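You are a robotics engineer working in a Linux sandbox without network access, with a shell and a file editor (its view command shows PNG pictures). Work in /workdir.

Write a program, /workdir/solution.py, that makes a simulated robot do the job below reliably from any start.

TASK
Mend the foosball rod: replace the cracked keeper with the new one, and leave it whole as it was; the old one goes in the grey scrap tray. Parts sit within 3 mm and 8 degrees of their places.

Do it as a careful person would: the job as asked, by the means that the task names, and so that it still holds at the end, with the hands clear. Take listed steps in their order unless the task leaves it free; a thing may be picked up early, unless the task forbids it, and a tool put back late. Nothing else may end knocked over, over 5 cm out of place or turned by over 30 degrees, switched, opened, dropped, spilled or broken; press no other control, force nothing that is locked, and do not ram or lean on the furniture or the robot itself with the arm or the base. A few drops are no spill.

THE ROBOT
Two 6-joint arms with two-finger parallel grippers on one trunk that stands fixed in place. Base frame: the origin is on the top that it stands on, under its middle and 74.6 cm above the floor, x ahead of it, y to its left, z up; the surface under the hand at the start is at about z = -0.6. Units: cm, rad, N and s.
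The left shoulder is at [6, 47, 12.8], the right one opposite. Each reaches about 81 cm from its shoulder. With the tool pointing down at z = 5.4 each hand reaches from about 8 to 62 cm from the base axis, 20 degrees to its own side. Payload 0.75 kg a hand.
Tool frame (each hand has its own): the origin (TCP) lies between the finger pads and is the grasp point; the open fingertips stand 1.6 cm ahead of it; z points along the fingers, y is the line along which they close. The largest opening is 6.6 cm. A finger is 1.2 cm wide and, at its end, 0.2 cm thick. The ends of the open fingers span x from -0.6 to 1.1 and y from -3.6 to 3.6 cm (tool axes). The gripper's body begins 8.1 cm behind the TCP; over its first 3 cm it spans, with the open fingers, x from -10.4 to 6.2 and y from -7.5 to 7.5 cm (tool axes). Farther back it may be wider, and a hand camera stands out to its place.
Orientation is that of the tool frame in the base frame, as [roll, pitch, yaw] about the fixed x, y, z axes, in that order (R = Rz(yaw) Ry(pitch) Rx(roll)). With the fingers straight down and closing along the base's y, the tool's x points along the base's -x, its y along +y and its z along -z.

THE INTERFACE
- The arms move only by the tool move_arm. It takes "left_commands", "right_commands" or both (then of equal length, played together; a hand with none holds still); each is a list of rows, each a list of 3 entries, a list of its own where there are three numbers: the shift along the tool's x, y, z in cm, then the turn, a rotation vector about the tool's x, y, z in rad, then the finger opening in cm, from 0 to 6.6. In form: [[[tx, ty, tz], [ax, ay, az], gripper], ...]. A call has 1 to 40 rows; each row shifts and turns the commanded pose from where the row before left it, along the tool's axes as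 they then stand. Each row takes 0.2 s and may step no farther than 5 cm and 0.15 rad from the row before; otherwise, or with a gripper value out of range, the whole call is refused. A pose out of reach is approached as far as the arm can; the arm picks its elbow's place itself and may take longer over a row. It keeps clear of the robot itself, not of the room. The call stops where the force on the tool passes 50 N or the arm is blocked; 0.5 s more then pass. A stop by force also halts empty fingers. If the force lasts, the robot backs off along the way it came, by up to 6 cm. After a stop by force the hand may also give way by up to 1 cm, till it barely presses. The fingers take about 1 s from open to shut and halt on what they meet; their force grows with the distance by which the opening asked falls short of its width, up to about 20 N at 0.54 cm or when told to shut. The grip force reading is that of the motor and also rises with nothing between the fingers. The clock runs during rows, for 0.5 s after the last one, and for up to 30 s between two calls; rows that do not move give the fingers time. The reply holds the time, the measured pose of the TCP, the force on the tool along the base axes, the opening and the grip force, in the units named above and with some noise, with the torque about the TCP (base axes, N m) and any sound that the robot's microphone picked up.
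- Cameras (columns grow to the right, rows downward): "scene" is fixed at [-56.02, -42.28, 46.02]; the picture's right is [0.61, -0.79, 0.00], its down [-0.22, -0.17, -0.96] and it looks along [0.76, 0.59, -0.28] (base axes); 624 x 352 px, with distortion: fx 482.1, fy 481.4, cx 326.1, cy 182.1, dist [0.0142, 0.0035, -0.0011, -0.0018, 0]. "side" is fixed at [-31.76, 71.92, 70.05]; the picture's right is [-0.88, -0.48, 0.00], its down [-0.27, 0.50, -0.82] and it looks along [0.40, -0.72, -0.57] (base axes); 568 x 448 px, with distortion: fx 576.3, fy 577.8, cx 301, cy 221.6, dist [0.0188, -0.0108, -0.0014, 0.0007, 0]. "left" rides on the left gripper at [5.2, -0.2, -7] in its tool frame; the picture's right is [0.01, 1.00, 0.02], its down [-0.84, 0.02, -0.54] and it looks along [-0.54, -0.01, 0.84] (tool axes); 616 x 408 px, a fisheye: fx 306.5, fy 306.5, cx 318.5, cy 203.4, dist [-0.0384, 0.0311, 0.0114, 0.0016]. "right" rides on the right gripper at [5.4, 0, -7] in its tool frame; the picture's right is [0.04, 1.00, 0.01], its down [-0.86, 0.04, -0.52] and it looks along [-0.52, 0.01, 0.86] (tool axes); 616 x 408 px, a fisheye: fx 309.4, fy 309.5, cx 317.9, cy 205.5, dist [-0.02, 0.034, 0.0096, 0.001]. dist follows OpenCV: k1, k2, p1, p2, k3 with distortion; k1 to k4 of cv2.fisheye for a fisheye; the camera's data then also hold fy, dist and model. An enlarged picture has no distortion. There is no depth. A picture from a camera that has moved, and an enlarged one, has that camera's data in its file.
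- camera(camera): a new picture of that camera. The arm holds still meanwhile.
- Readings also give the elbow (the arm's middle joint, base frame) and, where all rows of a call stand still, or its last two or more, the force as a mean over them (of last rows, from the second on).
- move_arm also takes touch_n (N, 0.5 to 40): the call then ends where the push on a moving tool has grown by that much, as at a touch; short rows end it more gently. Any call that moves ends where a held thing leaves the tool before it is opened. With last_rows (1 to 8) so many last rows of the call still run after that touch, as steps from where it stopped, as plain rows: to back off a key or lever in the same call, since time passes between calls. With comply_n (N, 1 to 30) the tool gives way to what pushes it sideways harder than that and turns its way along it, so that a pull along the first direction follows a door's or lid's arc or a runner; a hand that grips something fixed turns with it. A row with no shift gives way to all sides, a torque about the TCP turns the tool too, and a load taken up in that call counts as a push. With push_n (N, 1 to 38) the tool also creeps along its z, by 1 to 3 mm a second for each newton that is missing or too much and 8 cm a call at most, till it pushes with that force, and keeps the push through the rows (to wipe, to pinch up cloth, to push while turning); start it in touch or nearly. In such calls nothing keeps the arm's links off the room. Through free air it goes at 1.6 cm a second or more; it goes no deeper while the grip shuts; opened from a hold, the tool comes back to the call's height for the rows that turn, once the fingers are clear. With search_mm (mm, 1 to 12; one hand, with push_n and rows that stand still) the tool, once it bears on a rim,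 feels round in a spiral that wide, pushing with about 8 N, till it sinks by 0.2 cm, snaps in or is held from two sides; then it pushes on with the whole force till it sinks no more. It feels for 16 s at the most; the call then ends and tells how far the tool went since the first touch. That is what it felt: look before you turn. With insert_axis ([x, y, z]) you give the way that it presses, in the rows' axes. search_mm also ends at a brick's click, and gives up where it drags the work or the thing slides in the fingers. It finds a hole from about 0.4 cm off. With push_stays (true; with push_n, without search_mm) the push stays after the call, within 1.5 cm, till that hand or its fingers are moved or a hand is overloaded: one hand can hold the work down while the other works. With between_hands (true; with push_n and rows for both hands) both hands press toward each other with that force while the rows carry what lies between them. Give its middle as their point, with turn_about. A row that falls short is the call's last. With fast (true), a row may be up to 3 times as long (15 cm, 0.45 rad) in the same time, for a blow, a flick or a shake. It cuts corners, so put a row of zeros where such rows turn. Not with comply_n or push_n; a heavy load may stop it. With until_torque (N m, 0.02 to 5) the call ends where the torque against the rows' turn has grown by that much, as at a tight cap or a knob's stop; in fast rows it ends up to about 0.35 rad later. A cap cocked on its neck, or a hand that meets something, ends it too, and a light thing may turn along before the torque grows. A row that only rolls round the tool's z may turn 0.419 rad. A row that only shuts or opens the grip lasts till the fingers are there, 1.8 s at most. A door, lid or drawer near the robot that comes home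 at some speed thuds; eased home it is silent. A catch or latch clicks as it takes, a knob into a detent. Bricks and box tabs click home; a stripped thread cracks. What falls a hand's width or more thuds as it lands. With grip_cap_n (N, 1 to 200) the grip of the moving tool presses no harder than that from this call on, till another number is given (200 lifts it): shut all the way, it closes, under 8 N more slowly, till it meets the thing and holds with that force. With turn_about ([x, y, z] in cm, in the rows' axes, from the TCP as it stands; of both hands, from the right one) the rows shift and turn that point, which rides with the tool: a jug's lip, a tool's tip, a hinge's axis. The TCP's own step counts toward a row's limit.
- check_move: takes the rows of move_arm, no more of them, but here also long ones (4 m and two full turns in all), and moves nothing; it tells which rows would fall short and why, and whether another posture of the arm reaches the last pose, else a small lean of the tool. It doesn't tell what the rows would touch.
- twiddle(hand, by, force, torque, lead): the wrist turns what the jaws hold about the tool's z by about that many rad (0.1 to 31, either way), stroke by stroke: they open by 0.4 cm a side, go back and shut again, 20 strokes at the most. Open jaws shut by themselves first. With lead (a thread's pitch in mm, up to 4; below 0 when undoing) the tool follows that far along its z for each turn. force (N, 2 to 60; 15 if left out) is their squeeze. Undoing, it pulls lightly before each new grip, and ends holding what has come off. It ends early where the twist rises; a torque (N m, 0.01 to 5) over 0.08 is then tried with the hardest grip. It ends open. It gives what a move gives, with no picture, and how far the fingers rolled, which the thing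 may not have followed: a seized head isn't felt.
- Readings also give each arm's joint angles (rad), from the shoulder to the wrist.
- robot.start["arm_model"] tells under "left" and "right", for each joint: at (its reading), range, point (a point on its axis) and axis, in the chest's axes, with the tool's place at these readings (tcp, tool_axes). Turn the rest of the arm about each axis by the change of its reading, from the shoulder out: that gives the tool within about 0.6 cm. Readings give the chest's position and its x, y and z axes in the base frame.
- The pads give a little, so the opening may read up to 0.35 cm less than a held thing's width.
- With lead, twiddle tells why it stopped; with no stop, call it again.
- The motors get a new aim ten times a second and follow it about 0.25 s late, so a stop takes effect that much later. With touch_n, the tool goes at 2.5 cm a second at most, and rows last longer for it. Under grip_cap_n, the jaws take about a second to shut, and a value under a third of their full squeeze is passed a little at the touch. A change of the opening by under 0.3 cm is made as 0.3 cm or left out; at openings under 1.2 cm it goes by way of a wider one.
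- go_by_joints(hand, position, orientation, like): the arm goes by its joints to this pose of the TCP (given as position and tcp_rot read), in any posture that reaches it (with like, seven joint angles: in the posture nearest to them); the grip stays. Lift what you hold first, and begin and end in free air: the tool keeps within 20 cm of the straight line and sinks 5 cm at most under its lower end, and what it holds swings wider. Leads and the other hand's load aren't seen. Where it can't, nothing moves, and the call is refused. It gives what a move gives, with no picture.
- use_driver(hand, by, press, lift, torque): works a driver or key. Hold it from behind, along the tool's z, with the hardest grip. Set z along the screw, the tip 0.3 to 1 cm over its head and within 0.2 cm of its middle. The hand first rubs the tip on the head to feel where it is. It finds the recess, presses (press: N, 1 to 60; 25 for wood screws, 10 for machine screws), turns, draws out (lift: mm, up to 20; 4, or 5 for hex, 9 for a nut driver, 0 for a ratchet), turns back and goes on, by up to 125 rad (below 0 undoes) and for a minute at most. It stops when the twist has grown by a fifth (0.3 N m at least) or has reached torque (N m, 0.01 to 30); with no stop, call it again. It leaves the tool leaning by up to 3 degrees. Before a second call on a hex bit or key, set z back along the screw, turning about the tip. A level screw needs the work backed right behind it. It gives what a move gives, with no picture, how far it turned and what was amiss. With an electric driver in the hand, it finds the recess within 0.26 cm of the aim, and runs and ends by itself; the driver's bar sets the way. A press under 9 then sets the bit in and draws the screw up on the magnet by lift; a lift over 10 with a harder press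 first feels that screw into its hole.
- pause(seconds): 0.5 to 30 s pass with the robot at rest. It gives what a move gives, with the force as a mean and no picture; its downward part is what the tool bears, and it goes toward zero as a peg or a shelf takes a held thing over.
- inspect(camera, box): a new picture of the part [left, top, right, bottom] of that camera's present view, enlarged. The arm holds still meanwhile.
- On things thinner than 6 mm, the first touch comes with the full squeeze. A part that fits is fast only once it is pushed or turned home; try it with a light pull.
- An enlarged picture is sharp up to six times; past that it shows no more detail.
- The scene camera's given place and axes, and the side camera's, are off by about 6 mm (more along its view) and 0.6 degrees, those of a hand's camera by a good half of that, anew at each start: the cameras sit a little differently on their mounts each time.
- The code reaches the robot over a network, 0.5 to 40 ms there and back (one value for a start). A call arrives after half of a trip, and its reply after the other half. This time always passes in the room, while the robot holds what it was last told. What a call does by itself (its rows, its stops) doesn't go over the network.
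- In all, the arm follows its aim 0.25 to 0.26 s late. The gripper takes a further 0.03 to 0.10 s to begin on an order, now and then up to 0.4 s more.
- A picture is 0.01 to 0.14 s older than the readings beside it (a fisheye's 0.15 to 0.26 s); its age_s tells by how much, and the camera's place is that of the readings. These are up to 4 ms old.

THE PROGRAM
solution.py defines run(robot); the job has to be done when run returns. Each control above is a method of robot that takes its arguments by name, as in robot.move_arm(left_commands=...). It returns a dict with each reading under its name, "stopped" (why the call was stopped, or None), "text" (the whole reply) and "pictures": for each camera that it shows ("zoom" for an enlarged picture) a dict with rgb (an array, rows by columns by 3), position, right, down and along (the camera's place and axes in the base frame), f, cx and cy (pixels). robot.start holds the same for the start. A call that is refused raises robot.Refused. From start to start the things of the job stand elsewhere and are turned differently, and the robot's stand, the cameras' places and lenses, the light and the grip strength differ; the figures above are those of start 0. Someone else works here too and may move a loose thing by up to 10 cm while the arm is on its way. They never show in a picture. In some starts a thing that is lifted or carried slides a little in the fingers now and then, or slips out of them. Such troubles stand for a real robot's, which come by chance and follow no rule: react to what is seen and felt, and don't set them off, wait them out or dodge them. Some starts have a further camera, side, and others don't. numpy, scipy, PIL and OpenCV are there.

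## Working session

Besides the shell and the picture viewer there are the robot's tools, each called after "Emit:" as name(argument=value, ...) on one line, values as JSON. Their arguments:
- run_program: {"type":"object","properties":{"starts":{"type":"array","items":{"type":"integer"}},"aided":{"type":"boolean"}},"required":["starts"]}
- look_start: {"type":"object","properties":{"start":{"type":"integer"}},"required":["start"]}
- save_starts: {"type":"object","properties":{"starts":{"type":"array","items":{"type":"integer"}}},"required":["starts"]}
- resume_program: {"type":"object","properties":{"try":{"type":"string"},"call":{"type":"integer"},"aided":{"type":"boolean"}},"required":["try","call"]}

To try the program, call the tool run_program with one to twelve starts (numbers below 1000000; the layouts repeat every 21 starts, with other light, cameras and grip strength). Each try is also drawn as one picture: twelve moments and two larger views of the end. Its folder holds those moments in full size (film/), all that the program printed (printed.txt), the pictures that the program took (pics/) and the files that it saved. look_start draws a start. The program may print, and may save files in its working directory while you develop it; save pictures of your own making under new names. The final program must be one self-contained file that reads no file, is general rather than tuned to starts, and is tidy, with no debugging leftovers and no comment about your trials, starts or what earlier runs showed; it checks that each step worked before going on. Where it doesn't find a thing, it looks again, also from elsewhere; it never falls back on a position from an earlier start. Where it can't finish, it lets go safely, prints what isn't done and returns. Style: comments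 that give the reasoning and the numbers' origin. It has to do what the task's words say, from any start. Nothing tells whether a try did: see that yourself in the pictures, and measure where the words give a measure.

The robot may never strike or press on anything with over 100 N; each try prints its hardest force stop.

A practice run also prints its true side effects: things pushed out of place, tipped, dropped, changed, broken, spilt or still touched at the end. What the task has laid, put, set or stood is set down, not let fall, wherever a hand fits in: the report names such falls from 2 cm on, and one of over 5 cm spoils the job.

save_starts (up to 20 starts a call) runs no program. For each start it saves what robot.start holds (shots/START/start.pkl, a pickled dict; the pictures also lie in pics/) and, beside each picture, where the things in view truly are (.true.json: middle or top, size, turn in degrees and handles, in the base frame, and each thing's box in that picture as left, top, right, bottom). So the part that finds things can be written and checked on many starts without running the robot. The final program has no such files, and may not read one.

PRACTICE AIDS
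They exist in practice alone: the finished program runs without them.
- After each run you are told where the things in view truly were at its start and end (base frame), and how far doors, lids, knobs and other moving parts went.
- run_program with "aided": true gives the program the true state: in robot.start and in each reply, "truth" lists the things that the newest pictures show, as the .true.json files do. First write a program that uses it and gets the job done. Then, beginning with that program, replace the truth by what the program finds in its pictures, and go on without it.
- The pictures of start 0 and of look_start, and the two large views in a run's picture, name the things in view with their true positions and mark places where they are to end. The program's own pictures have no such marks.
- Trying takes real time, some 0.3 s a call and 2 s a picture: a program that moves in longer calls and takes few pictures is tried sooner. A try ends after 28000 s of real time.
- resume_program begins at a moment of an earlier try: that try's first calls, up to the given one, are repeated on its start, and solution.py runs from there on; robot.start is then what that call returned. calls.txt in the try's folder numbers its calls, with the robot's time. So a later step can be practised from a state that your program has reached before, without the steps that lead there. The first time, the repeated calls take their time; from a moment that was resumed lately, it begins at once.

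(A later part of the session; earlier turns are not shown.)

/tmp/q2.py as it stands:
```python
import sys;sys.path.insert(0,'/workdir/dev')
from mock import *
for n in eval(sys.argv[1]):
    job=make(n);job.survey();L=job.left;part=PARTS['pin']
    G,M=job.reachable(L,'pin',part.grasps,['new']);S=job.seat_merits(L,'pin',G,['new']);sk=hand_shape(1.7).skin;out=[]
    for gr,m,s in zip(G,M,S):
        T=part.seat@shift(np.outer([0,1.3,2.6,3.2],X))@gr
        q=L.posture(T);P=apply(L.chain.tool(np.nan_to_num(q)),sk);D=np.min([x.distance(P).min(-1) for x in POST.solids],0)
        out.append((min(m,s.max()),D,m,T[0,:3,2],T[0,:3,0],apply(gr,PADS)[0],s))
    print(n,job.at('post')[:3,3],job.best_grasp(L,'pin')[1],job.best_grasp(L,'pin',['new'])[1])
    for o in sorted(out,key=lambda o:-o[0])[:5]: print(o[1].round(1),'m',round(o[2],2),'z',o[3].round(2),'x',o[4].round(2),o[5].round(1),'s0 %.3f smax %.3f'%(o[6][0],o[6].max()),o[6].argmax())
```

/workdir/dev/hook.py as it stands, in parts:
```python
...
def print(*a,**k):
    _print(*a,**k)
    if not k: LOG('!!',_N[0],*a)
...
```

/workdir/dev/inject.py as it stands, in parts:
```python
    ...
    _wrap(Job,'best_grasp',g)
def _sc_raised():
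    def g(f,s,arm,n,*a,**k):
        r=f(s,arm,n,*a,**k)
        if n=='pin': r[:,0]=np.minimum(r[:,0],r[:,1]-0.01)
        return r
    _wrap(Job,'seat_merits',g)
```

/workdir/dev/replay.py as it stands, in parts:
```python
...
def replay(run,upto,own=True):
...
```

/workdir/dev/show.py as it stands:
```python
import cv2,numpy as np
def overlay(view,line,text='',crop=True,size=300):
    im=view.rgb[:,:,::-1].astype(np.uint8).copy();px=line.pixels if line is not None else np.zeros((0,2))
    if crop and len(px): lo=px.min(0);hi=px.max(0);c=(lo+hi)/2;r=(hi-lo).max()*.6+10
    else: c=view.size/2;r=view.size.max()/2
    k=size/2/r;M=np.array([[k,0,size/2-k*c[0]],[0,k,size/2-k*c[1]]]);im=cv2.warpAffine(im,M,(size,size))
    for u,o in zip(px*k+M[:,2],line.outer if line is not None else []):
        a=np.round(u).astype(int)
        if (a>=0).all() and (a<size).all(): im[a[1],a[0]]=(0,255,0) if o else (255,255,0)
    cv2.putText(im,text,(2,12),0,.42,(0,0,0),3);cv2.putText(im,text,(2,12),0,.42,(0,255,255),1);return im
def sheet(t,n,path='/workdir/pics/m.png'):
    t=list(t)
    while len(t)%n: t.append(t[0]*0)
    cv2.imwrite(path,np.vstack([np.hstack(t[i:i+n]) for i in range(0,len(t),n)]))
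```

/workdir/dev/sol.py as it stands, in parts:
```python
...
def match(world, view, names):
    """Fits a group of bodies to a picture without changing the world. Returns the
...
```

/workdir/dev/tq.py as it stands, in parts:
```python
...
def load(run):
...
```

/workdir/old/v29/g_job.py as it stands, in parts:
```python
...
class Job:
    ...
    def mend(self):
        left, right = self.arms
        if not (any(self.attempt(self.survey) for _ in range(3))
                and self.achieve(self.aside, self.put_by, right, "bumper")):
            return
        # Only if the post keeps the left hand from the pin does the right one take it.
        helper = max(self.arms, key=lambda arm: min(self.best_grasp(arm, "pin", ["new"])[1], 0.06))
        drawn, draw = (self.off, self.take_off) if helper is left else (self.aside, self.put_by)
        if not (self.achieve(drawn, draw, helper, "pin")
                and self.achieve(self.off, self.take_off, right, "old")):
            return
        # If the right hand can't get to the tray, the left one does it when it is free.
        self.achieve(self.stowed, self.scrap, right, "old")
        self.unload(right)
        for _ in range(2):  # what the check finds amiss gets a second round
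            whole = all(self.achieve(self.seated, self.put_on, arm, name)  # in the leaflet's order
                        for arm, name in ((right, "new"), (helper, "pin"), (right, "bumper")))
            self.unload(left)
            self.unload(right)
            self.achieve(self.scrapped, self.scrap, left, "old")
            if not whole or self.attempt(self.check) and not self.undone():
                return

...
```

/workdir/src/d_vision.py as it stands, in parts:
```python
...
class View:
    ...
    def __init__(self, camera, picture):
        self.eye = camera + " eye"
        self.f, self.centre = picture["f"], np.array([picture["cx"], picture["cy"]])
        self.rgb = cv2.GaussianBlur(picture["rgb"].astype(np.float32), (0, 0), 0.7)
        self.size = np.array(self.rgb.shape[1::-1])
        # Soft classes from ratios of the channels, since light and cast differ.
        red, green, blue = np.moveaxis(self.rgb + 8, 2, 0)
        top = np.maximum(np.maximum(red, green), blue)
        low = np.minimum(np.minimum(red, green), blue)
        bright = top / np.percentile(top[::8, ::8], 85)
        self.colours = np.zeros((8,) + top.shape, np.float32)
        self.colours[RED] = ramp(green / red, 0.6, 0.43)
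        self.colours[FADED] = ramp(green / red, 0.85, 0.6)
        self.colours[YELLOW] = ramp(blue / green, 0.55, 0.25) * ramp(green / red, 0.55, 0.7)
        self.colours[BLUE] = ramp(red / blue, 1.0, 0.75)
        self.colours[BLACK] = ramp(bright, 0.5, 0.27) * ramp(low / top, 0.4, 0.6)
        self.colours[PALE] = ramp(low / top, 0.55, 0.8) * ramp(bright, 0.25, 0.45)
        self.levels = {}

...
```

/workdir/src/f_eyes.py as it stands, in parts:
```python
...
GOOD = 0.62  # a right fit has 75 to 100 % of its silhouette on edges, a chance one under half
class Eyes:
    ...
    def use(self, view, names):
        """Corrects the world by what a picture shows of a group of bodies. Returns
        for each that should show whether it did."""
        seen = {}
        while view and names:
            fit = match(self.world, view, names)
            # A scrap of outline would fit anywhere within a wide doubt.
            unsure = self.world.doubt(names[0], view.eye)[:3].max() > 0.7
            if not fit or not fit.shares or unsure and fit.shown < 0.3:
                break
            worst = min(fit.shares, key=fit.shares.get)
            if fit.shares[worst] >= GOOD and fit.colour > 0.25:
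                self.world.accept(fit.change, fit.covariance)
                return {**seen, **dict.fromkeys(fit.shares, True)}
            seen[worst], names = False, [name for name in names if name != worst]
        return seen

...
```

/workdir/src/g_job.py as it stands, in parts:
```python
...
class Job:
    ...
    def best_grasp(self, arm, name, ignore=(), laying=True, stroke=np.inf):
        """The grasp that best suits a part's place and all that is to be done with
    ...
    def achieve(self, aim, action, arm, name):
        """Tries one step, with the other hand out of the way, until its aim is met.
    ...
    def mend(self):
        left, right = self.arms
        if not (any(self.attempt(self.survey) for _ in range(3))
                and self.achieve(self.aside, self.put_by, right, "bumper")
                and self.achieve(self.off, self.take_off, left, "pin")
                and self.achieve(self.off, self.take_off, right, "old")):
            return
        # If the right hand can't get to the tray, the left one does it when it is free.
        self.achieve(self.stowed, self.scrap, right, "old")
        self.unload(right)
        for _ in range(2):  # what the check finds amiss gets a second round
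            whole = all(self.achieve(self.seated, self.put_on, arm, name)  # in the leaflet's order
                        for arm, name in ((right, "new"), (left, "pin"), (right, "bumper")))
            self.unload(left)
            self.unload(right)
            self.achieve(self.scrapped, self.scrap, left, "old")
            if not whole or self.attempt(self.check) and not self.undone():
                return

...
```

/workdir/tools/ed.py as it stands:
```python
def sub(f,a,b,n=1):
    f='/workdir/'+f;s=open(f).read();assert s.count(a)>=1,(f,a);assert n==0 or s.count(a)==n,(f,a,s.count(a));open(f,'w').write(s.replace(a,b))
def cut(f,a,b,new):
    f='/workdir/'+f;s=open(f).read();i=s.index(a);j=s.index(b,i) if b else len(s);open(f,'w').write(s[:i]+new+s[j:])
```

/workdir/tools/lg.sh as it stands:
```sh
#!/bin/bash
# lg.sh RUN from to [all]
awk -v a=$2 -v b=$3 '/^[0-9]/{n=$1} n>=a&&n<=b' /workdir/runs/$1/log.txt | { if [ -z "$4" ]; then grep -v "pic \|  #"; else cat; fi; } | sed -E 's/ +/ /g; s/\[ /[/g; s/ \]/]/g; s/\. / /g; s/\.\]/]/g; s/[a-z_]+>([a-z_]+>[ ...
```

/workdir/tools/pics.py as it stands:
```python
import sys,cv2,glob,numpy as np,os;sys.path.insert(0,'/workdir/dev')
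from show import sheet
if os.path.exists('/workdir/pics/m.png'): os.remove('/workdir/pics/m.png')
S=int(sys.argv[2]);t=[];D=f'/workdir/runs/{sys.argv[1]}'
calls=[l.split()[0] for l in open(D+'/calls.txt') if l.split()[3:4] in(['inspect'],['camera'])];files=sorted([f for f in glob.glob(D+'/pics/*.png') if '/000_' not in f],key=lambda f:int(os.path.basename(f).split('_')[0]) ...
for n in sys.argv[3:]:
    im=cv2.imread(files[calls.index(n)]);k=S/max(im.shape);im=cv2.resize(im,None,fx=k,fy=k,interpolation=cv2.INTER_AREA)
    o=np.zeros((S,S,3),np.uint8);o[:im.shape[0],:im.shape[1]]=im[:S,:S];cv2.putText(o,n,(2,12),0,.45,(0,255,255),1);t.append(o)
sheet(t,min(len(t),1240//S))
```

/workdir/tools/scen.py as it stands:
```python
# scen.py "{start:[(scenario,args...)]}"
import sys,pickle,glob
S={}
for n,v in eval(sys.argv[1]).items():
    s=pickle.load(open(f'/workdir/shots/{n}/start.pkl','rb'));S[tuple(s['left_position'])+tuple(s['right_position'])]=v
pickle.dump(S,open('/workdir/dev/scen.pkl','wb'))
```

```bash
cd /workdir/dev && export OMP_NUM_THREADS=1 && sed 's/L=job.left/L=job.right;job.world.frames["bumper"].shape=None/; s/\[:5\]/[:3]/; s/min(m,s.max())/min(m,s[0])/' /tmp/q2.py > /tmp/q3.py; python3 /tmp/q3.py "[222,297,452,443,209,1142]"
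```

```text
222 [ -1.1 -10.5  -9.7] 0.745268370456914 0.745268370456914
[3.1 2.1 1.1 0.6] m 0.76 z [-0.9  0.3 -0.4] x [-0.3 -0.9 -0.1] [0.3 0.  0. ] s0 0.745 smax 0.745 0
[2.8 1.8 1.  0.6] m 0.56 z [-0.9  0.3 -0.4] x [0.3 0.9 0.1] [0.3 0.  0. ] s0 0.557 smax 0.557 0
[2.2 1.7 0.8 0.5] m 0.96 z [-0.8  0.5 -0.3] x [-0.5 -0.9 -0.2] [0.3 0.  0. ] s0 0.442 smax 0.442 0
297 [ -1.1 -10.6  -9.4] 0.8093970413014512 0.8093970413014512
[2.  2.1 1.6 1.2] m 0.96 z [-0.8  0.5 -0.3] x [-0.5 -0.9 -0.2] [0.3 0.  0. ] s0 0.809 smax 0.809 0
[3.5 2.9 2.1 1.6] m 0.76 z [-0.9  0.3 -0.4] x [-0.3 -0.9 -0.1] [0.3 0.  0. ] s0 0.763 smax 0.763 0
[3.4 2.6 1.8 1.4] m 0.56 z [-0.9  0.3 -0.4] x [0.3 0.9 0.1] [0.3 0.  0. ] s0 0.558 smax 0.558 0
452 [ -1.6  -9.8 -10. ] -0.014897672954732571 -0.014897672954732571
[ 2.   1.  -0.1 -0.3] m 0.14 z [-0.9  0.2 -0.4] x [0.2 1.  0.1] [0.1 0.4 0.2] s0 -0.015 smax -0.011 2
[ 1.2  0.8 -0.1 -0.5] m 0.13 z [-0.4  0.2 -0.9] x [-0.1 -1.  -0.2] [0.1 0.2 0.4] s0 -0.031 smax -0.031 0
[ 0.5  0.5 -0.1 -0.4] m 0.16 z [-0.4  0.2 -0.9] x [0.1 1.  0.2] [0.1 0.2 0.4] s0 -0.038 smax -0.011 1
443 [-1.9 -9.2 -9.7] 0.21059259512301495 0.21059259512301495
[1.8 1.4 0.6 0. ] m 0.31 z [-0.4  0.2 -0.9] x [-0.1 -1.  -0.2] [0.3 0.  0. ] s0 0.211 smax 0.211 0
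[1.2 1.2 0.8 0.2] m 0.16 z [-0.4  0.2 -0.9] x [0.1 1.  0.2] [0.1 0.2 0.4] s0 0.308 smax 0.308 0
[ 1.1  1.1  0.4 -0.1] m 0.51 z [-0.4  0.2 -0.9] x [0.1 1.  0.2] [0.3 0.  0. ] s0 0.122 smax 0.122 0
209 [ -3.4 -10.1  -9.7] 0.5606248914100703 0.5606248914100703
[2.  1.4 0.6 0.5] m 0.56 z [-0.9  0.3 -0.4] x [0.3 0.9 0.1] [0.3 0.  0. ] s0 0.561 smax 0.561 0
[2.2 1.6 0.7 0.4] m 0.42 z [-0.9  0.2 -0.4] x [0.2 1.  0.1] [0.3 0.  0. ] s0 0.423 smax 0.423 0
[1.9 1.4 0.5 0.3] m 0.4 z [-0.8  0.5 -0.3] x [-0.5 -0.9 -0.2] [0.2 0.4 0.1] s0 0.427 smax 0.427 0
1142 [-0.7 -9.1 -9.6] -0.4099864285211363 -0.4099864285211363
[ 1.   0.  -1.  -1.4] m 0.14 z [-0.9  0.2 -0.4] x [0.2 1.  0.1] [0.1 0.4 0.2] s0 -0.410 smax -0.227 1
[ 0.5 -0.4 -1.3 -1.4] m 0.1 z [-0.9  0.3 -0.4] x [0.3 0.9 0.1] [0.2 0.4 0.2] s0 -0.499 smax -0.197 1
[ 0.7 -0.3 -1.4 -1.5] m 0.42 z [-0.9  0.2 -0.4] x [0.2 1.  0.1] [0.3 0.  0. ] s0 -0.518 smax -0.190 1
```

```bash
cd /workdir && export OMP_NUM_THREADS=1 && W=130 tools/lg.sh 029_start5 96 104 all; python3 tools/pics.py 029_start5 400 $(awk '$1>=99 && $1<=104 && $2=="pic" && $3=="right"{print $1}' runs/029_start5/log.txt | tail -2)
```

```text
96 pic scene take_off>make_room>stayed
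 #164 sc old91 pin100 c75 n 137 d [0 0 -0] [0 0 0] s 0.05
 #165 sc new98 c83 n 44 d [0 -0 0] [0 0 -0.1] s 0.31
97 pic side take_off>make_room>stayed
 => stayed new [12.12 9.8 -1.35 -0.11 -0.13 6.46]
98 pic right take_off>make_room>stayed
 #166 ri stand94 old97 pin75 c62 n 151 d [0 -0 -0] [-0 0 -0] s 0.03
 #167 ri bumper94 c99 n 127 d [-0 -0.01 -0] [0.2 -0 -0] s 0.3
99 pic scene take_off>make_room>stayed
100 pic side take_off>make_room>stayed
 #168 si bumper96 c97 n 119 d [0 0 0] [-0 0 -0.1] s 0.09
 => stayed bumper [10.82 -1.65 -8.39 0.06 -0.25 0.26]
101 t89 r take_off>take_mounted>take>grip 5 p [24.82 -1.64 -1.43] F [-1 -1 -5] g 3.36 0.0
102 t97 r take_off>take_mounted>take>travel 38 p [7.23 -3.8 2.79] F [-1 -1 4] g 3.36 0.1
103 pic right take_off>take_mounted>take>remeasure
 #169 ri stand76 old93 c83 n 123 d [0.16 0.04 -0.16] [0.2 -0.5 -0.1] s 0.14
 #170 ri pin90 c22 n 45 d [0.01 0 0] [-0.1 -0 0] s 0.06
104 pic right take_off>take_mounted>take>remeasure
 #171 ri stand72 old93 c82 n 119 d [0.01 -0 0] [-0 -0 -0] s 0.04
 #172 ri pin92 c21 n 44 d [0.01 0 0] [-0.2 -0 0] s 0.42
!! 104 Setback: the lock pin doesn't show where it was.
```

View /workdir/pics/m.png

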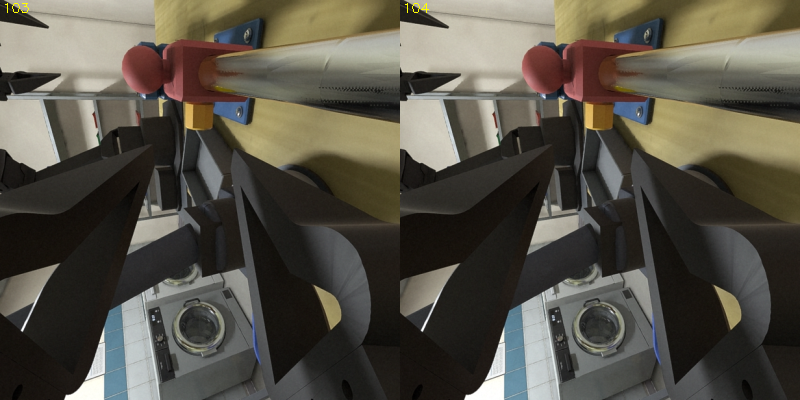

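```bash
cd /workdir && python3 - <<'EOF'
import cv2,numpy as np,glob,re,collections
im=cv2.imread('pics/m.png')[:,:,::-1].astype(float)
for x in (188,195,202,208): print(im[108:122,x-1:x+2].mean((0,1)).round())
D=collections.defaultdict(list)
for f in glob.glob('runs/0[12]*/log.txt'):
    if f[5:8]<'018': continue
    d=collections.defaultdict(list)
    for l in open(f):
        m=re.match(r'\s+#\d+ (\w\w) (pin|old|new|bumper|stand|tray)(\d+) c(\d+) n (\d+)',l)
        if m and int(m[3])>=85 and int(m[5])>=30: d[m[2],m[1][:2]].append(int(m[4]))
    for k,v in d.items(): D[k].append((np.percentile(v,20),f[5:-8]))
for k in sorted(D): print(k,len(D[k]),[(int(a),b) for a,b in sorted(D[k])[:4]],int(np.median([a for a,b in D[k]])))
EOF
```

```text
[218. 179.  96.]
[113.  79.  27.]
[113.  79.  27.]
[108.  72.  24.]
('bumper', 'le') 17 [(74, '026_start33'), (78, '022_start134'), (78, '022_start205'), (79, '018_start105')] 84
('bumper', 'ri') 94 [(70, '018_start123'), (73, '028_start303'), (76, '026_start42'), (78, '022_start209')] 88
('bumper', 'sc') 94 [(58, '026_start42'), (63, '023_start217'), (73, '021_start162'), (73, '022_start162')] 91
('bumper', 'si') 79 [(63, '019_start146'), (68, '029_start54'), (69, '018_start119'), (75, '018_start123')] 91
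('new', 'le') 83 [(23, '027_start12'), (27, '029_start17'), (41, '022_start205'), (43, '028_start304')] 60
('new', 'ri') 92 [(42, '019_start141'), (44, '019_start129'), (45, '027_start9'), (46, '027_start3')] 66
('new', 'sc') 92 [(48, '026_start28'), (57, '019_start141'), (64, '028_start303'), (66, '022_start205')] 79
('new', 'si') 79 [(57, '026_start28'), (60, '028_start306'), (62, '019_start127'), (66, '019_start129')] 83
('old', 'le') 62 [(60, '028_start303'), (63, '026_start25'), (65, '028_start301'), (66, '028_start300')] 77
('old', 'ri') 89 [(44, '027_start3'), (55, '019_start129'), (60, '029_start29'), (63, '027_start4')] 86
('old', 'sc') 93 [(57, '022_start207'), (64, '018_start112'), (65, '019_start134'), (67, '019_start141')] 78
('old', 'si') 74 [(65, '023_start211'), (67, '022_start207'), (68, '019_start127'), (69, '028_start306')] 84
('pin', 'le') 90 [(25, '023_start212'), (38, '021_start149'), (38, '019_start146'), (39, '022_start209')] 69
('pin', 'ri') 32 [(11, '022_start209'), (12, '023_start212'), (19, '029_start5'), (33, '026_start30')] 52
('pin', 'sc') 83 [(32, '027_start9'), (34, '021_start149'), (37, '023_start212'), (39, '022_start209')] 75
('pin', 'si') 68 [(35, '022_start209'), (36, '023_start212'), (44, '019_start146'), (45, '022_start200')] 75
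('stand', 'le') 80 [(66, '027_start0'), (73, '026_start42'), (73, '023_start217'), (77, '022_start134')] 87
('stand', 'ri') 90 [(33, '028_start303'), (41, '022_start200'), (48, '029_start54'), (49, '019_start138')] 67
('stand', 'sc') 78 [(39, '023_start217'), (42, '026_start24'), (43, '027_start13'), (47, '026_start30')] 71
('stand', 'si') 62 [(33, '018_start119'), (38, '028_start302'), (45, '026_start28'), (50, '022_start134')] 77
('tray', 'le') 90 [(33, '023_start210'), (53, '028_start307'), (54, '023_start217'), (57, '026_start28')] 74
('tray', 'ri') 65 [(76, '019_start146'), (77, '019_start122'), (77, '029_start17'), (78, '028_start303')] 93
('tray', 'sc') 47 [(45, '026_start21'), (59, '028_start307'), (66, '027_start12'), (68, '018_start112')] 78
('tray', 'si') 39 [(64, '028_start307'), (65, '019_start127'), (66, '029_start54'), (69, '029_start12')] 86
```

```bash
cd /workdir/dev && export OMP_NUM_THREADS=1 && cat > z11.py <<'EOF'
"""colours inside and outside the outlines of good fits"""
import sys,pickle,replay as rp,numpy as np,builtins,os
for run in sys.argv[1:]:
    out=[];ex=builtins.exec
    def exec2(c,g):
        ex(c,g);m=g['match']
        def match(w,v,names):
            f=m(w,v,names)
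            if f:
                L=f.line
                for i,n in enumerate(names):
                    if f.shares.get(n,0)>.75:
                        for col in set(L.colours[L.bodies==i]):
                            s=L.outer&(L.bodies==i)&(L.colours==col)
                            if s.sum()>8 and col>1:
                                px=lambda k:(L.pixels[s]+k*L.normals[s]).round().astype(int).clip(0,v.size-1)[:,::-1].T
                                out.append((v.eye,n,col,len(names),v.rgb[tuple(px(-2.5))],v.rgb[tuple(px(3))],np.percentile(v.rgb.max(2)[::8,::8]+8,85)))
            return f
        g['match']=match;g['_print']=lambda *a,**k:0
    rp.exec=exec2;rp.replay(run,135);pickle.dump(out,open(f'/workdir/dev/col_{run}.pkl','wb'))
EOF
(python3 z11.py 023_start212 021_start149 029_start5 026_start30 028_start300 028_start302 028_start304 027_start12 028_start308 023_start217 & python3 z11.py 022_start209 019_start146 027_start9 022_start200 028_start301 028_start303 028_start305 029_start17 028_start309 018_start119; wait) 2>&1 | tail -5
python3 - <<'EOF'
import pickle,glob,numpy as np
np.set_printoptions(precision=2,suppress=True)
for f in sorted(glob.glob('col_*.pkl')):
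    o=pickle.load(open(f,'rb'));s=f[4:-4]
    for e in('left eye','right eye','scene eye'):
        c=[x[4] for x in o if x[0]==e and x[2]==4]
        if c: c=np.vstack(c)+8;s+=f' | {e[0]} gr{np.percentile(c[:,1]/c[:,0],[20,80])} bg{np.percentile(c[:,2]/c[:,1],[20,80])}'
    print(s)
EOF
```

```text
         ~~~~~~~~^^^
  File "solution.py", line 1860, in run
    _N[0]+=1;o=getattr(s.r,k)(**a)
            ^^^^^^^^^^^^^^^^^^^^^^
KeyError: '_sc_rightpin'
019_start146 | l gr[0.61 0.63] bg[0.12 0.21] | r gr[0.55 0.72] bg[0.16 0.32] | s gr[0.62 0.72] bg[0.09 0.16]
022_start209 | l gr[0.72 0.75] bg[0.34 0.45] | r gr[0.67 0.99] bg[0.42 0.55] | s gr[0.69 0.86] bg[0.35 0.43]
023_start212 | l gr[0.76 0.79] bg[0.38 0.47] | r gr[0.74 0.87] bg[0.47 0.55] | s gr[0.81 0.86] bg[0.38 0.46]
```

```bash
cd /workdir/dev && export OMP_NUM_THREADS=1 && sed -i "s/g\['match'\]=match;/g['match']=match;g['run']=g.get('_run2',g['run']);/" z11.py && (python3 z11.py 021_start149 029_start5 028_start300 028_start302 028_start304 028_start306 028_start308 023_start217 028_start310 & python3 z11.py 022_start200 028_start301 028_start303 028_start305 029_start17 028_start309 018_start119 028_start307 028_start311; wait) 2>&1 | tail -5
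cat > z12.py <<'EOF'
import pickle,glob,numpy as np
np.set_printoptions(precision=2,suppress=True)
for f in sorted(glob.glob('col_*.pkl')):
    o=pickle.load(open(f,'rb'));s=f[13:-4]
    for e in('left eye','right eye','scene eye'):
        c=[x[4] for x in o if x[0]==e and x[2]==4]
        if c: c=np.vstack(c)+8;s+=f' | {e[0]} {np.median(c[:,1]/c[:,0]):.2f} {np.median(c[:,2]/c[:,1]):.2f}'
    c=np.vstack([x[5] for x in o if x[1]=='bumper' and x[3]==1 and x[0]=='right eye'][-2:])+8;s+=f' | table {np.median(c[:,1]/c[:,0]):.2f} {np.median(c[:,2]/c[:,1]):.2f}'
    print(s)
EOF
python3 z12.py
```

```text
diverged at 100
diverged at 126
diverged at 86
119 | l 0.73 0.16 | r 0.73 0.20 | s 0.81 0.13 | table 0.84 0.73
146 | l 0.61 0.15 | r 0.60 0.24 | s 0.67 0.13 | table 0.76 0.51
149 | l 0.78 0.36 | r 0.76 0.43 | s 0.87 0.36 | table 0.86 0.73
200 | l 0.72 0.28 | r 0.71 0.37 | s 0.77 0.26 | table 0.81 0.67
209 | l 0.73 0.38 | r 0.74 0.49 | s 0.83 0.38 | table 0.84 0.59
212 | l 0.77 0.42 | r 0.80 0.51 | s 0.85 0.41 | table 0.85 0.73
217 | l 0.69 0.33 | r 0.70 0.46 | s 0.71 0.32 | table 0.76 0.65
300 | l 0.78 0.15 | r 0.76 0.27 | s 0.86 0.13 | table 0.76 0.77
301 | l 0.77 0.20 | r 0.79 0.34 | s 0.88 0.21 | table 0.89 0.61
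302 | l 0.84 0.27 | r 0.77 0.41 | s 0.82 0.31 | table 0.82 0.51
303 | l 0.80 0.22 | r 0.68 0.27 | s 0.83 0.19 | table 0.85 0.59
304 | l 0.92 0.26 | r 0.90 0.36 | s 0.92 0.27 | table 0.95 0.65
305 | l 0.73 0.35 | r 0.75 0.44 | s 0.80 0.34 | table 0.73 0.73
306 | l 0.85 0.31 | r 0.80 0.39 | s 0.88 0.32 | table 0.88 0.74
307 | l 0.85 0.15 | r 0.82 0.21 | s 0.90 0.12 | table 0.82 0.64
308 | l 0.86 0.19 | r 0.83 0.23 | s 0.88 0.17 | table 0.83 0.84
309 | l 0.71 0.16 | r 0.65 0.23 | s 0.79 0.13 | table 0.75 0.66
310 | l 0.90 0.32 | r 0.86 0.40 | s 0.94 0.34 | table 0.85 0.79
311 | l 0.80 0.31 | r 0.76 0.43 | s 0.79 0.30 | table 0.86 0.70
17 | l 1.01 0.36 | r 0.87 0.36 | s 0.93 0.29 | table 0.81 0.77
5 | l 0.89 0.37 | r 0.75 0.50 | s 0.81 0.39 | table 0.91 0.67
```

```bash
cd /workdir/dev && cat > z13.py <<'EOF'
import pickle,glob,numpy as np,collections
np.set_printoptions(precision=2,suppress=True)
ramp=lambda v,a,b:np.clip((v-a)/(b-a),0,1)
def cl(c,p,k):
    r,g,b=(c+8).T;top=(c+8).max(1);low=(c+8).min(1);br=top/p
    return {2:ramp(g/r,.6,.43),3:ramp(g/r,.85,.6),4:ramp(b/g,.68,.33)*ramp(g/r,.48,.62),5:ramp(r/b,1,.75),6:ramp(br,.5,.27)*ramp(low/top,.4,.6),7:ramp(low/top,.55,.8)*ramp(br,.25,.45)}[k],np.c_[g/r,b/g,r/b,low/top,br]
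D=collections.defaultdict(list)
for f in sorted(glob.glob('col_*.pkl')):
    d=collections.defaultdict(list)
    for e,n,k,m,i,o,p in pickle.load(open(f,'rb')): d[n,k,e[:2]].append(cl(i,p,k))
    for (n,k,e),v in d.items(): D[n,k].append((np.concatenate([a for a,b in v]).mean(),f[13:-4]+e,np.median(np.vstack([b for a,b in v]),0)))
print('g/r b/g r/b low/top bright')
for k in sorted(D):
    v=sorted(D[k],key=lambda x:x[0]);print(k[0],k[1],'med %.2f'%np.median([x[0] for x in v]),*[f'| {a:.2f} {b} {c}' for a,b,c in v[:3]])
EOF
python3 z13.py
```

```text
g/r b/g r/b low/top bright
bumper 6 med 0.92 | 0.72 119si [0.81 0.83 1.49 0.67 0.28] | 0.72 303ri [0.84 0.73 1.65 0.61 0.21] | 0.73 217sc [0.79 0.75 1.71 0.58 0.16]
leaflet 7 med 0.94 | 0.80 209sc [0.98 0.94 1.08 0.92 0.98] | 0.85 200sc [0.96 0.9  1.16 0.86 0.98] | 0.85 17sc [1.04 0.86 1.11 0.86 0.96]
left 6 med 0.88 | 0.71 149le [0.92 0.9  1.21 0.83 0.33] | 0.79 217le [0.8  0.75 1.68 0.59 0.27] | 0.80 304le [0.94 0.79 1.33 0.75 0.31]
new 2 med 0.82 | 0.59 302ri [0.45 0.52 4.5  0.22 0.51] | 0.61 306ri [0.48 0.74 2.83 0.35 0.58] | 0.63 209le [0.47 1.03 2.06 0.47 0.73]
new 6 med 0.82 | 0.15 200ri [0.76 0.65 2.08 0.48 0.42] | 0.24 303ri [0.77 0.57 2.25 0.44 0.24] | 0.44 200si [0.8  0.67 1.88 0.53 0.26]
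new 7 med 0.81 | 0.00 303ri [0.8  0.65 1.89 0.53 0.7 ] | 0.33 309ri [0.82 0.71 1.72 0.58 0.69] | 0.39 217sc [0.83 0.74 1.64 0.61 0.73]
old 3 med 0.89 | 0.59 306sc [0.7  0.82 1.75 0.57 0.39] | 0.63 306si [0.69 0.81 1.78 0.56 0.45] | 0.64 306le [0.69 0.78 1.87 0.54 0.53]
old 6 med 0.74 | 0.16 305ri [0.73 0.59 2.49 0.4  0.25] | 0.18 146ri [0.77 0.59 2.22 0.45 0.22] | 0.18 303ri [0.76 0.55 2.42 0.41 0.23]
old 7 med 0.56 | 0.00 309ri [0.76 0.66 1.99 0.5  0.63] | 0.00 303ri [0.82 0.62 1.97 0.51 0.59] | 0.00 146ri [0.81 0.59 2.06 0.49 0.63]
pin 4 med 0.94 | 0.47 212ri [0.8  0.51 2.44 0.41 0.73] | 0.52 5ri [0.75 0.5  2.59 0.39 0.81] | 0.55 209ri [0.74 0.49 2.74 0.36 0.89]
right 6 med 0.92 | 0.66 303ri [0.82 0.67 1.8  0.56 0.29] | 0.74 149ri [0.87 0.83 1.38 0.72 0.32] | 0.76 209ri [0.85 0.78 1.52 0.66 0.32]
stand 5 med 0.81 | 0.39 303ri [1.11 0.97 0.93 0.83 0.33] | 0.44 307si [1.17 0.99 0.86 0.85 0.3 ] | 0.51 307sc [1.16 1.   0.87 0.85 0.32]
stand 6 med 0.88 | 0.04 212ri [0.68 0.95 1.55 0.65 0.83] | 0.73 217sc [0.82 0.86 1.41 0.71 0.3 ] | 0.73 310sc [1.05 0.99 0.96 0.93 0.3 ]
tray 7 med 0.77 | 0.60 146le [0.93 0.93 1.16 0.86 0.74] | 0.66 217sc [0.88 0.92 1.24 0.81 0.66] | 0.68 307le [1.07 0.92 1.01 0.92 0.51]
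```

```bash
cd /workdir && python3 - <<'EOF'
import glob,re,collections
D=collections.defaultdict(list)
for f in sorted(glob.glob('runs/0[12]*/log.txt')):
    if f[5:8]<'018': continue
    ctx=''
    for l in open(f):
        if ' pic ' in l: ctx=l.split()[-1]
        m=re.match(r'\s+#(\d+) (\w\w) ((?:[a-z]+\d+ )+)c(\d+) n (\d+)',l)
        if m:
            sh=re.findall(r'([a-z]+)(\d+)',m[3]);w=min(int(b) for a,b in sh);c=int(m[4])
            if w>=62 and c<=25: D['+'.join(a for a,b in sh),'find' if ctx.endswith('find') else 'look',c>100-w].append((f[5:8]+'_'+f[14:-8],m[1],w,c,int(m[5])))
for k,v in sorted(D.items()): print(k,len(v),v[::max(len(v)//3,1)][:3])
EOF
```

```text
('bumper', 'find', False) 2 [('019_146', '320', 71, 4, 24), ('027_9', '291', 88, 3, 29)]
('new', 'find', True) 1 [('022_202', '16', 88, 21, 20)]
('new', 'look', True) 8 [('027_12', '266', 100, 23, 48), ('027_12', '270', 100, 24, 47), ('027_12', '276', 100, 24, 49)]
('pin', 'find', False) 2 [('021_159', '195', 66, 14, 41), ('026_24', '524', 67, 5, 38)]
('pin', 'look', False) 9 [('019_122', '349', 62, 9, 51), ('023_211', '271', 69, 24, 47), ('026_33', '191', 70, 24, 68)]
('pin', 'look', True) 23 [('019_122', '435', 100, 19, 24), ('023_212', '283', 89, 24, 61), ('029_5', '212', 92, 17, 46)]
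('stand', 'find', True) 1 [('029_26', '364', 84, 24, 19)]
('stand', 'look', False) 23 [('018_111', '208', 63, 15, 28), ('022_202', '346', 64, 23, 58), ('026_26', '283', 68, 25, 23)]
('stand', 'look', True) 38 [('018_112', '231', 88, 25, 26), ('022_134', '363', 90, 22, 20), ('026_26', '279', 100, 22, 20)]
('tray', 'look', False) 1 [('023_210', '278', 76, 22, 43)]
```

```bash
cd /workdir && python3 - <<'EOF'
import sys,pickle,cv2,numpy as np;sys.path.insert(0,'dev')
from show import sheet
t=[]
for r,i in (('027_start12',266),('019_start122',435),('023_start212',283),('018_start112',231),('022_start134',363),('026_start26',279),('023_start211',271),('019_start122',349)):
    im=cv2.imdecode(pickle.load(open(f'runs/{r}/tiles.pkl','rb'))[i],1);t.append(cv2.resize(im,(300,300),interpolation=cv2.INTER_AREA))
sheet(t,4)
EOF
```

```text
(no output)
```

View /workdir/pics/m.png

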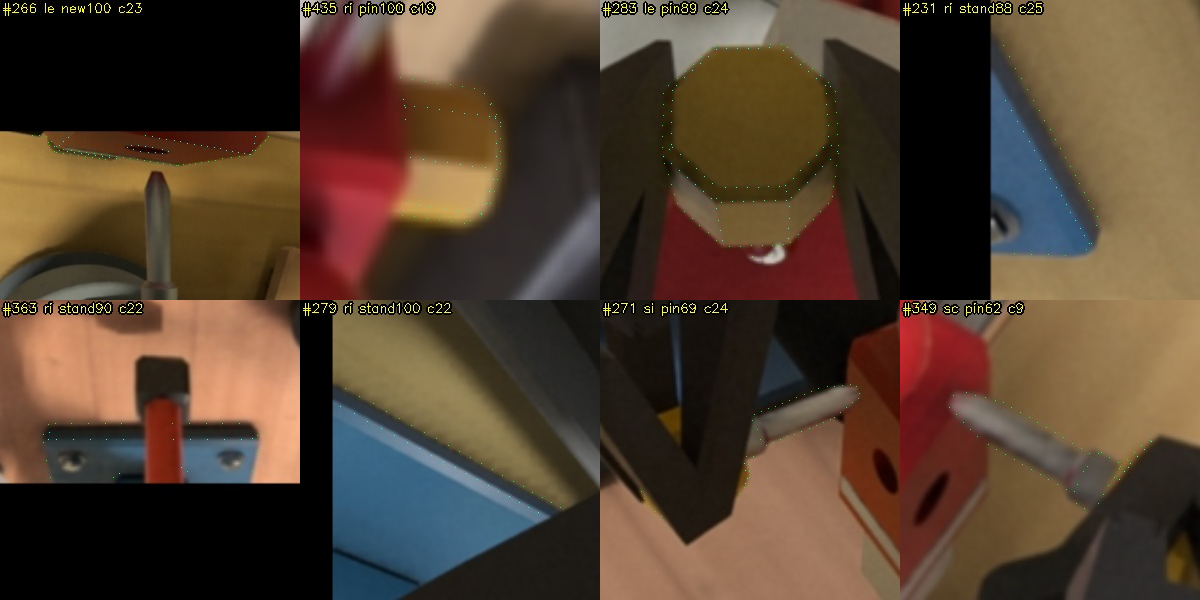

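```bash
cd /workdir && export OMP_NUM_THREADS=1 && python3 - <<'EOF'
import sys;sys.path.insert(0,'tools')
from ed import *
g='src/g_job.py'
sub('src/d_vision.py','ramp(blue / green, 0.55, 0.25) * ramp(green / red, 0.55, 0.7)','ramp(blue / green, 0.68, 0.33) * ramp(green / red, 0.48, 0.62)')
sub('src/f_eyes.py','''            if fit.shares[worst] >= GOOD and fit.colour > 0.25:
''','''            # Gloss and shade wash colours out, so the better the edges fit the less is asked.
            if fit.shares[worst] >= GOOD and fit.colour > min(0.25, 1.05 - fit.shares[worst]):
''')
cut(g,'''                and self.achieve(self.aside, self.put_by, right, "bumper")
''','''                and self.achieve(self.off, self.take_off, right, "old")):''','''                and self.achieve(self.aside, self.put_by, right, "bumper")):
            return
        # Only if the post keeps the left hand from the pin does the right one take it.
        helper = max(self.arms, key=lambda arm: min(self.best_grasp(arm, "pin", ["new"])[1], 0.08))
        drawn, draw = (self.off, self.take_off) if helper is left else (self.aside, self.put_by)
        if not (self.achieve(drawn, draw, helper, "pin")
''')
sub(g,'(left, "pin")','(helper, "pin")')
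cut('dev/inject.py','def _sc_raised',None,'')
EOF
python3 tools/scen.py "{12:[],33:[],54:[],17:[],10:[('rightpin',)],16:[('rightpin',)],5:[('rightpin',)],31:[('rightpin',)],13:[('rightpin',)]}"; python3 tools/build.py hook inject
```

```text
(no output)
```

Emit:
run_program(starts=[12,33,54,17,10,16,5,31,13], aided=true)

```text
start 12: the program ran to its end; ended at 604 s after 502 calls; force stops 0; side effects: none; picture: runs/030_start12/film.png
truly, at the start (base frame, cm): new keeper middle [11.9, -20.7, 5.7], turned -77.0 degrees; yellow lock pin middle [8.4, -2.2, 9.2], turned -104.0 degrees; black end bumper middle [6.2, -14.6, 9.2], turned 76.0 degrees; cracked keeper middle [9.4, -2.4, 7.1], turned -104.0 degrees; grey scrap tray top [0.2, 17.8, -0.4], turned -97.0 degrees; leaflet middle [36.4, -11.6, 12.5], turned -111.0 degrees; figure holder middle [-0.3, -12.1, 0.9], turned 64.0 degrees; grey scrap tray middle [0.2, 17.8, 1.1], turned -97.0 degrees
truly, at the end (base frame, cm): new keeper middle [9.4, -2.4, 7.1], turned -104.0 degrees; yellow lock pin middle [8.5, -2.2, 9.2], turned -103.0 degrees; black end bumper middle [6.2, -14.6, 9.2], turned 166.0 degrees; cracked keeper middle [0.2, 19.6, 1.4], turned 96.0 degrees; grey scrap tray top [0.2, 17.8, -0.4], turned -97.0 degrees; leaflet middle [36.4, -11.6, 12.5], turned -111.0 degrees; figure holder middle [-0.3, -12.1, 0.9], turned 64.0 degrees; grey scrap tray middle [0.2, 17.8, 1.1], turned -97.0 degrees
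SCENARIO []
Setback: the cracked keeper needs a better grip.
Setback: the lock pin isn't home.
The rod is mended.

start 33: the program ran to its end; ended at 525 s after 430 calls; force stops 0; side effects: none; picture: runs/030_start33/film.png
truly, at the start (base frame, cm): new keeper middle [11.9, -20.7, 5.7], turned -77.0 degrees; yellow lock pin middle [8.4, -2.2, 9.2], turned -104.0 degrees; black end bumper middle [6.2, -14.6, 9.2], turned 76.0 degrees; cracked keeper middle [9.4, -2.4, 7.1], turned -104.0 degrees; grey scrap tray top [0.2, 17.8, -0.4], turned -97.0 degrees; leaflet middle [36.4, -11.6, 12.5], turned -111.0 degrees; figure holder middle [-0.3, -12.1, 0.9], turned 64.0 degrees; grey scrap tray middle [0.2, 17.8, 1.1], turned -97.0 degrees
truly, at the end (base frame, cm): new keeper middle [9.3, -2.4, 7.1], turned -104.0 degrees; yellow lock pin middle [8.5, -2.2, 9.2], turned -105.0 degrees; black end bumper middle [6.2, -14.6, 9.2], turned -14.0 degrees; cracked keeper middle [-0.5, 16.3, 1.4], turned -100.0 degrees; grey scrap tray top [0.2, 17.8, -0.4], turned -97.0 degrees; leaflet middle [36.4, -11.6, 12.5], turned -111.0 degrees; figure holder middle [-0.3, -12.1, 0.9], turned 64.0 degrees; grey scrap tray middle [0.2, 17.8, 1.1], turned -97.0 degrees
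SCENARIO []
Setback: the lock pin didn't come off.
The rod is mended.

start 54: the program ran to its end; ended at 548 s after 455 calls; force stops 0; side effects: none; picture: runs/030_start54/film.png
truly, at the start (base frame, cm): new keeper middle [11.9, -20.7, 5.7], turned -77.0 degrees; yellow lock pin middle [8.4, -2.2, 9.2], turned -104.0 degrees; black end bumper middle [6.2, -14.6, 9.2], turned 76.0 degrees; cracked keeper middle [9.4, -2.4, 7.1], turned -104.0 degrees; grey scrap tray top [0.2, 17.8, -0.4], turned -97.0 degrees; leaflet middle [36.4, -11.6, 12.5], turned -111.0 degrees; grey scrap tray middle [0.2, 17.8, 1.1], turned -97.0 degrees; figure holder middle [-0.3, -12.1, 0.9], turned 64.0 degrees
truly, at the end (base frame, cm): new keeper middle [9.4, -2.4, 7.1], turned -104.0 degrees; yellow lock pin middle [8.4, -2.2, 9.2], turned -103.0 degrees; black end bumper middle [6.2, -14.6, 9.2], turned -14.0 degrees; cracked keeper middle [0.2, 18.2, 1.4], turned 83.0 degrees; grey scrap tray top [0.2, 17.7, -0.4], turned -97.0 degrees; leaflet middle [36.4, -11.6, 12.5], turned -111.0 degrees; figure holder middle [-0.3, -12.1, 0.9], turned 64.0 degrees; grey scrap tray middle [0.2, 17.7, 1.1], turned -97.0 degrees
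SCENARIO []
Setback: the lock pin didn't come off.
Setback: the cracked keeper needs a better grip.
The rod is mended.

start 17: the program ran to its end; ended at 544 s after 439 calls; force stops 0; side effects: none; picture: runs/030_start17/film.png
truly, at the start (base frame, cm): new keeper middle [20.3, 0.2, 5.7], turned 94.0 degrees; yellow lock pin middle [9.8, -0.6, 9.1], turned -100.0 degrees; black end bumper middle [8.6, -13.1, 9.1], turned 80.0 degrees; cracked keeper middle [10.8, -0.8, 7.0], turned -100.0 degrees; grey scrap tray top [-0.4, 20.0, -0.5], turned -105.0 degrees; leaflet middle [38.3, 1.4, 12.4], turned -97.0 degrees; figure holder middle [-4.5, -13.1, 0.8], turned -49.0 degrees
truly, at the end (base frame, cm): 
SCENARIO []
Setback: the bumper doesn't show where it was.
The rod is mended.

start 10: the program ran to its end; ended at 549 s after 464 calls; force stops 0; side effects: none; picture: runs/030_start10/film.png
truly, at the start (base frame, cm): new keeper middle [11.7, -24.4, 5.6], turned -17.0 degrees; yellow lock pin middle [12.0, -5.3, 9.1], turned -97.0 degrees; black end bumper middle [11.3, -17.9, 9.1], turned 83.0 degrees; cracked keeper middle [12.9, -5.5, 7.0], turned -97.0 degrees; grey scrap tray top [2.0, 14.8, -0.5], turned -101.0 degrees; leaflet middle [30.9, -2.9, 12.3], turned -104.0 degrees
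truly, at the end (base frame, cm): new keeper middle [12.9, -5.4, 7.0], turned -97.0 degrees; yellow lock pin middle [12.0, -5.3, 9.1], turned -97.0 degrees; black end bumper middle [11.3, -17.9, 9.1], turned -7.0 degrees; cracked keeper middle [2.6, 14.3, 1.3], turned -77.0 degrees; grey scrap tray top [2.1, 14.9, -0.5], turned -101.0 degrees; leaflet middle [30.9, -2.9, 12.3], turned -104.0 degrees; figure holder middle [-6.5, -14.6, 0.8], turned -50.0 degrees; grey scrap tray middle [2.1, 14.9, 0.8], turned -101.0 degrees
SCENARIO [('rightpin',)]
MERIT left 0.21
MERIT right 1.21
The rod is mended.

start 16: the program ran to its end; ended at 548 s after 491 calls; force stops 0; side effects: none; picture: runs/030_start16/film.png
truly, at the start (base frame, cm): new keeper middle [5.1, -22.0, 6.4], turned 22.0 degrees; yellow lock pin middle [12.3, -3.2, 9.8], turned -97.0 degrees; black end bumper middle [11.7, -15.8, 9.8], turned 83.0 degrees; cracked keeper middle [13.3, -3.3, 7.7], turned -97.0 degrees; grey scrap tray top [1.1, 16.7, 0.3], turned -95.0 degrees; leaflet middle [39.0, -8.3, 13.1], turned -98.0 degrees; grey scrap tray middle [1.1, 16.7, 1.7], turned -95.0 degrees
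truly, at the end (base frame, cm): new keeper middle [13.3, -3.3, 7.7], turned 83.0 degrees; yellow lock pin middle [12.4, -3.2, 9.8], turned -98.0 degrees; black end bumper middle [11.7, -15.8, 9.8], turned 173.0 degrees; cracked keeper middle [0.8, 16.4, 2.1], turned -102.0 degrees; grey scrap tray top [1.1, 16.7, 0.3], turned -95.0 degrees; figure holder middle [-1.9, -15.1, 1.5], turned -139.0 degrees; leaflet middle [39.0, -8.3, 13.1], turned -98.0 degrees; grey scrap tray middle [1.1, 16.7, 1.7], turned -95.0 degrees
SCENARIO [('rightpin',)]
MERIT left 0.51
MERIT right 0.96
Setback: the cracked keeper doesn't get down to its place.
The rod is mended.

start 5: the program ran to its end; ended at 522 s after 439 calls; force stops 0; side effects: none; picture: runs/030_start5/film.png
truly, at the start (base frame, cm): new keeper middle [19.1, -16.0, 6.3], turned 85.0 degrees; yellow lock pin middle [11.1, -1.9, 9.8], turned -102.0 degrees; black end bumper middle [9.4, -14.4, 9.8], turned 78.0 degrees; cracked keeper middle [12.0, -2.1, 7.6], turned -102.0 degrees; grey scrap tray top [1.9, 18.6, 0.1], turned -121.0 degrees; leaflet middle [39.4, -4.8, 13.0], turned -115.0 degrees; grey scrap tray middle [1.9, 18.6, 1.5], turned -121.0 degrees
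truly, at the end (base frame, cm): 
SCENARIO [('rightpin',)]
MERIT left 0.22
MERIT right 0.15
The rod is mended.

start 31: the program ran to its end; ended at 534 s after 475 calls; force stops 0; side effects: none; picture: runs/030_start31/film.png
truly, at the start (base frame, cm): new keeper middle [11.7, -24.4, 5.6], turned -17.0 degrees; yellow lock pin middle [12.0, -5.3, 9.1], turned -97.0 degrees; black end bumper middle [11.3, -17.9, 9.1], turned 83.0 degrees; cracked keeper middle [12.9, -5.5, 7.0], turned -97.0 degrees; grey scrap tray top [2.0, 14.8, -0.5], turned -101.0 degrees
truly, at the end (base frame, cm): new keeper middle [12.9, -5.4, 7.0], turned -98.0 degrees; yellow lock pin middle [12.0, -5.3, 9.1], turned -97.0 degrees; black end bumper middle [11.3, -17.9, 9.1], turned 173.0 degrees; cracked keeper middle [2.2, 13.7, 1.3], turned -77.0 degrees; grey scrap tray top [2.0, 14.8, -0.5], turned -101.0 degrees; leaflet middle [30.9, -2.9, 12.3], turned -104.0 degrees; figure holder middle [-6.5, -14.6, 0.8], turned -50.0 degrees; grey scrap tray middle [2.0, 14.8, 0.8], turned -101.0 degrees
SCENARIO [('rightpin',)]
MERIT left 0.2
MERIT right 1.21
The rod is mended.

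start 13: the program ran to its end; ended at 732 s after 631 calls; force stops 0; side effects: none; picture: runs/030_start13/film.png
truly, at the start (base frame, cm): new keeper middle [22.0, -4.3, 6.0], turned -19.0 degrees; yellow lock pin middle [11.8, -1.3, 9.4], turned -99.0 degrees; black end bumper middle [10.9, -13.9, 9.4], turned 81.0 degrees; cracked keeper middle [12.8, -1.5, 7.3], turned -99.0 degrees; grey scrap tray top [0.1, 18.4, -0.1], turned -95.0 degrees; leaflet middle [40.6, -11.0, 12.7], turned -103.0 degrees; grey scrap tray middle [0.1, 18.4, 1.3], turned -95.0 degrees; figure holder middle [-4.8, -11.8, 1.1], turned -101.0 degrees
truly, at the end (base frame, cm): new keeper middle [11.9, -6.0, 7.3], turned -99.0 degrees; yellow lock pin middle [32.9, -28.5, 1.1], turned -169.0 degrees; black end bumper middle [1.6, -23.2, 1.0], turned -9.0 degrees; cracked keeper middle [0.8, 17.8, 1.7], turned 109.0 degrees; grey scrap tray top [0.2, 18.3, -0.1], turned -95.0 degrees; grey scrap tray middle [0.2, 18.3, 1.3], turned -95.0 degrees; leaflet middle [44.5, -11.7, 12.7], turned -94.0 degrees; figure holder middle [-4.8, -11.8, 1.1], turned -101.0 degrees
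SCENARIO [('rightpin',)]
MERIT left 0.48
MERIT right 0.61
Setback: the lock pin doesn't go in.
Setback: row 1 steps farther than a row can; nothing moved.
Setback: the lock pin doesn't go in.
Setback: the arm was stopped on its way.
Setback: the arm was stopped on its way.
Setback: the arm was stopped on its way.
Setback: the arm was stopped on its way.
Setback: the arm was stopped on its way.
Setback: the arm was stopped on its way.
Not done: the lock pin isn't home on the rod; the bumper isn't home on the rod.
```

```bash
cd /workdir && grep '!!' runs/030_start13/log.txt; grep -n "take>grip" runs/030_start13/log.txt | cut -c1-60 | tail -4
```

```text
!! 0 SCENARIO [('rightpin',)]
!! 84 MERIT left 0.48
!! 84 MERIT right 0.61
!! 456 Setback: the lock pin doesn't go in.
!! 460 Setback: row 1 steps farther than a row can; nothing moved.
!! 585 Setback: the lock pin doesn't go in.
!! 588 Setback: the arm was stopped on its way.
!! 591 Setback: the arm was stopped on its way.
!! 594 Setback: the arm was stopped on its way.
!! 598 Setback: the arm was stopped on its way.
!! 605 Setback: the arm was stopped on its way.
!! 611 Setback: the arm was stopped on its way.
!! 631 Not done: the lock pin isn't home on the rod; the bumper isn't home on the rod.
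515:220 t255 r step>put_on>fetch>take>grip 5 p [24.47  6.   
542:231 t269 r step>put_on>fetch>take>grip 5 p [ 1.41  9.4  
657:290 t347 r step>put_on>fetch>take>grip 5 p [24.48  5.89 
678:301 t362 r step>put_on>fetch>take>grip 5 p [11.32 -7.47 
```

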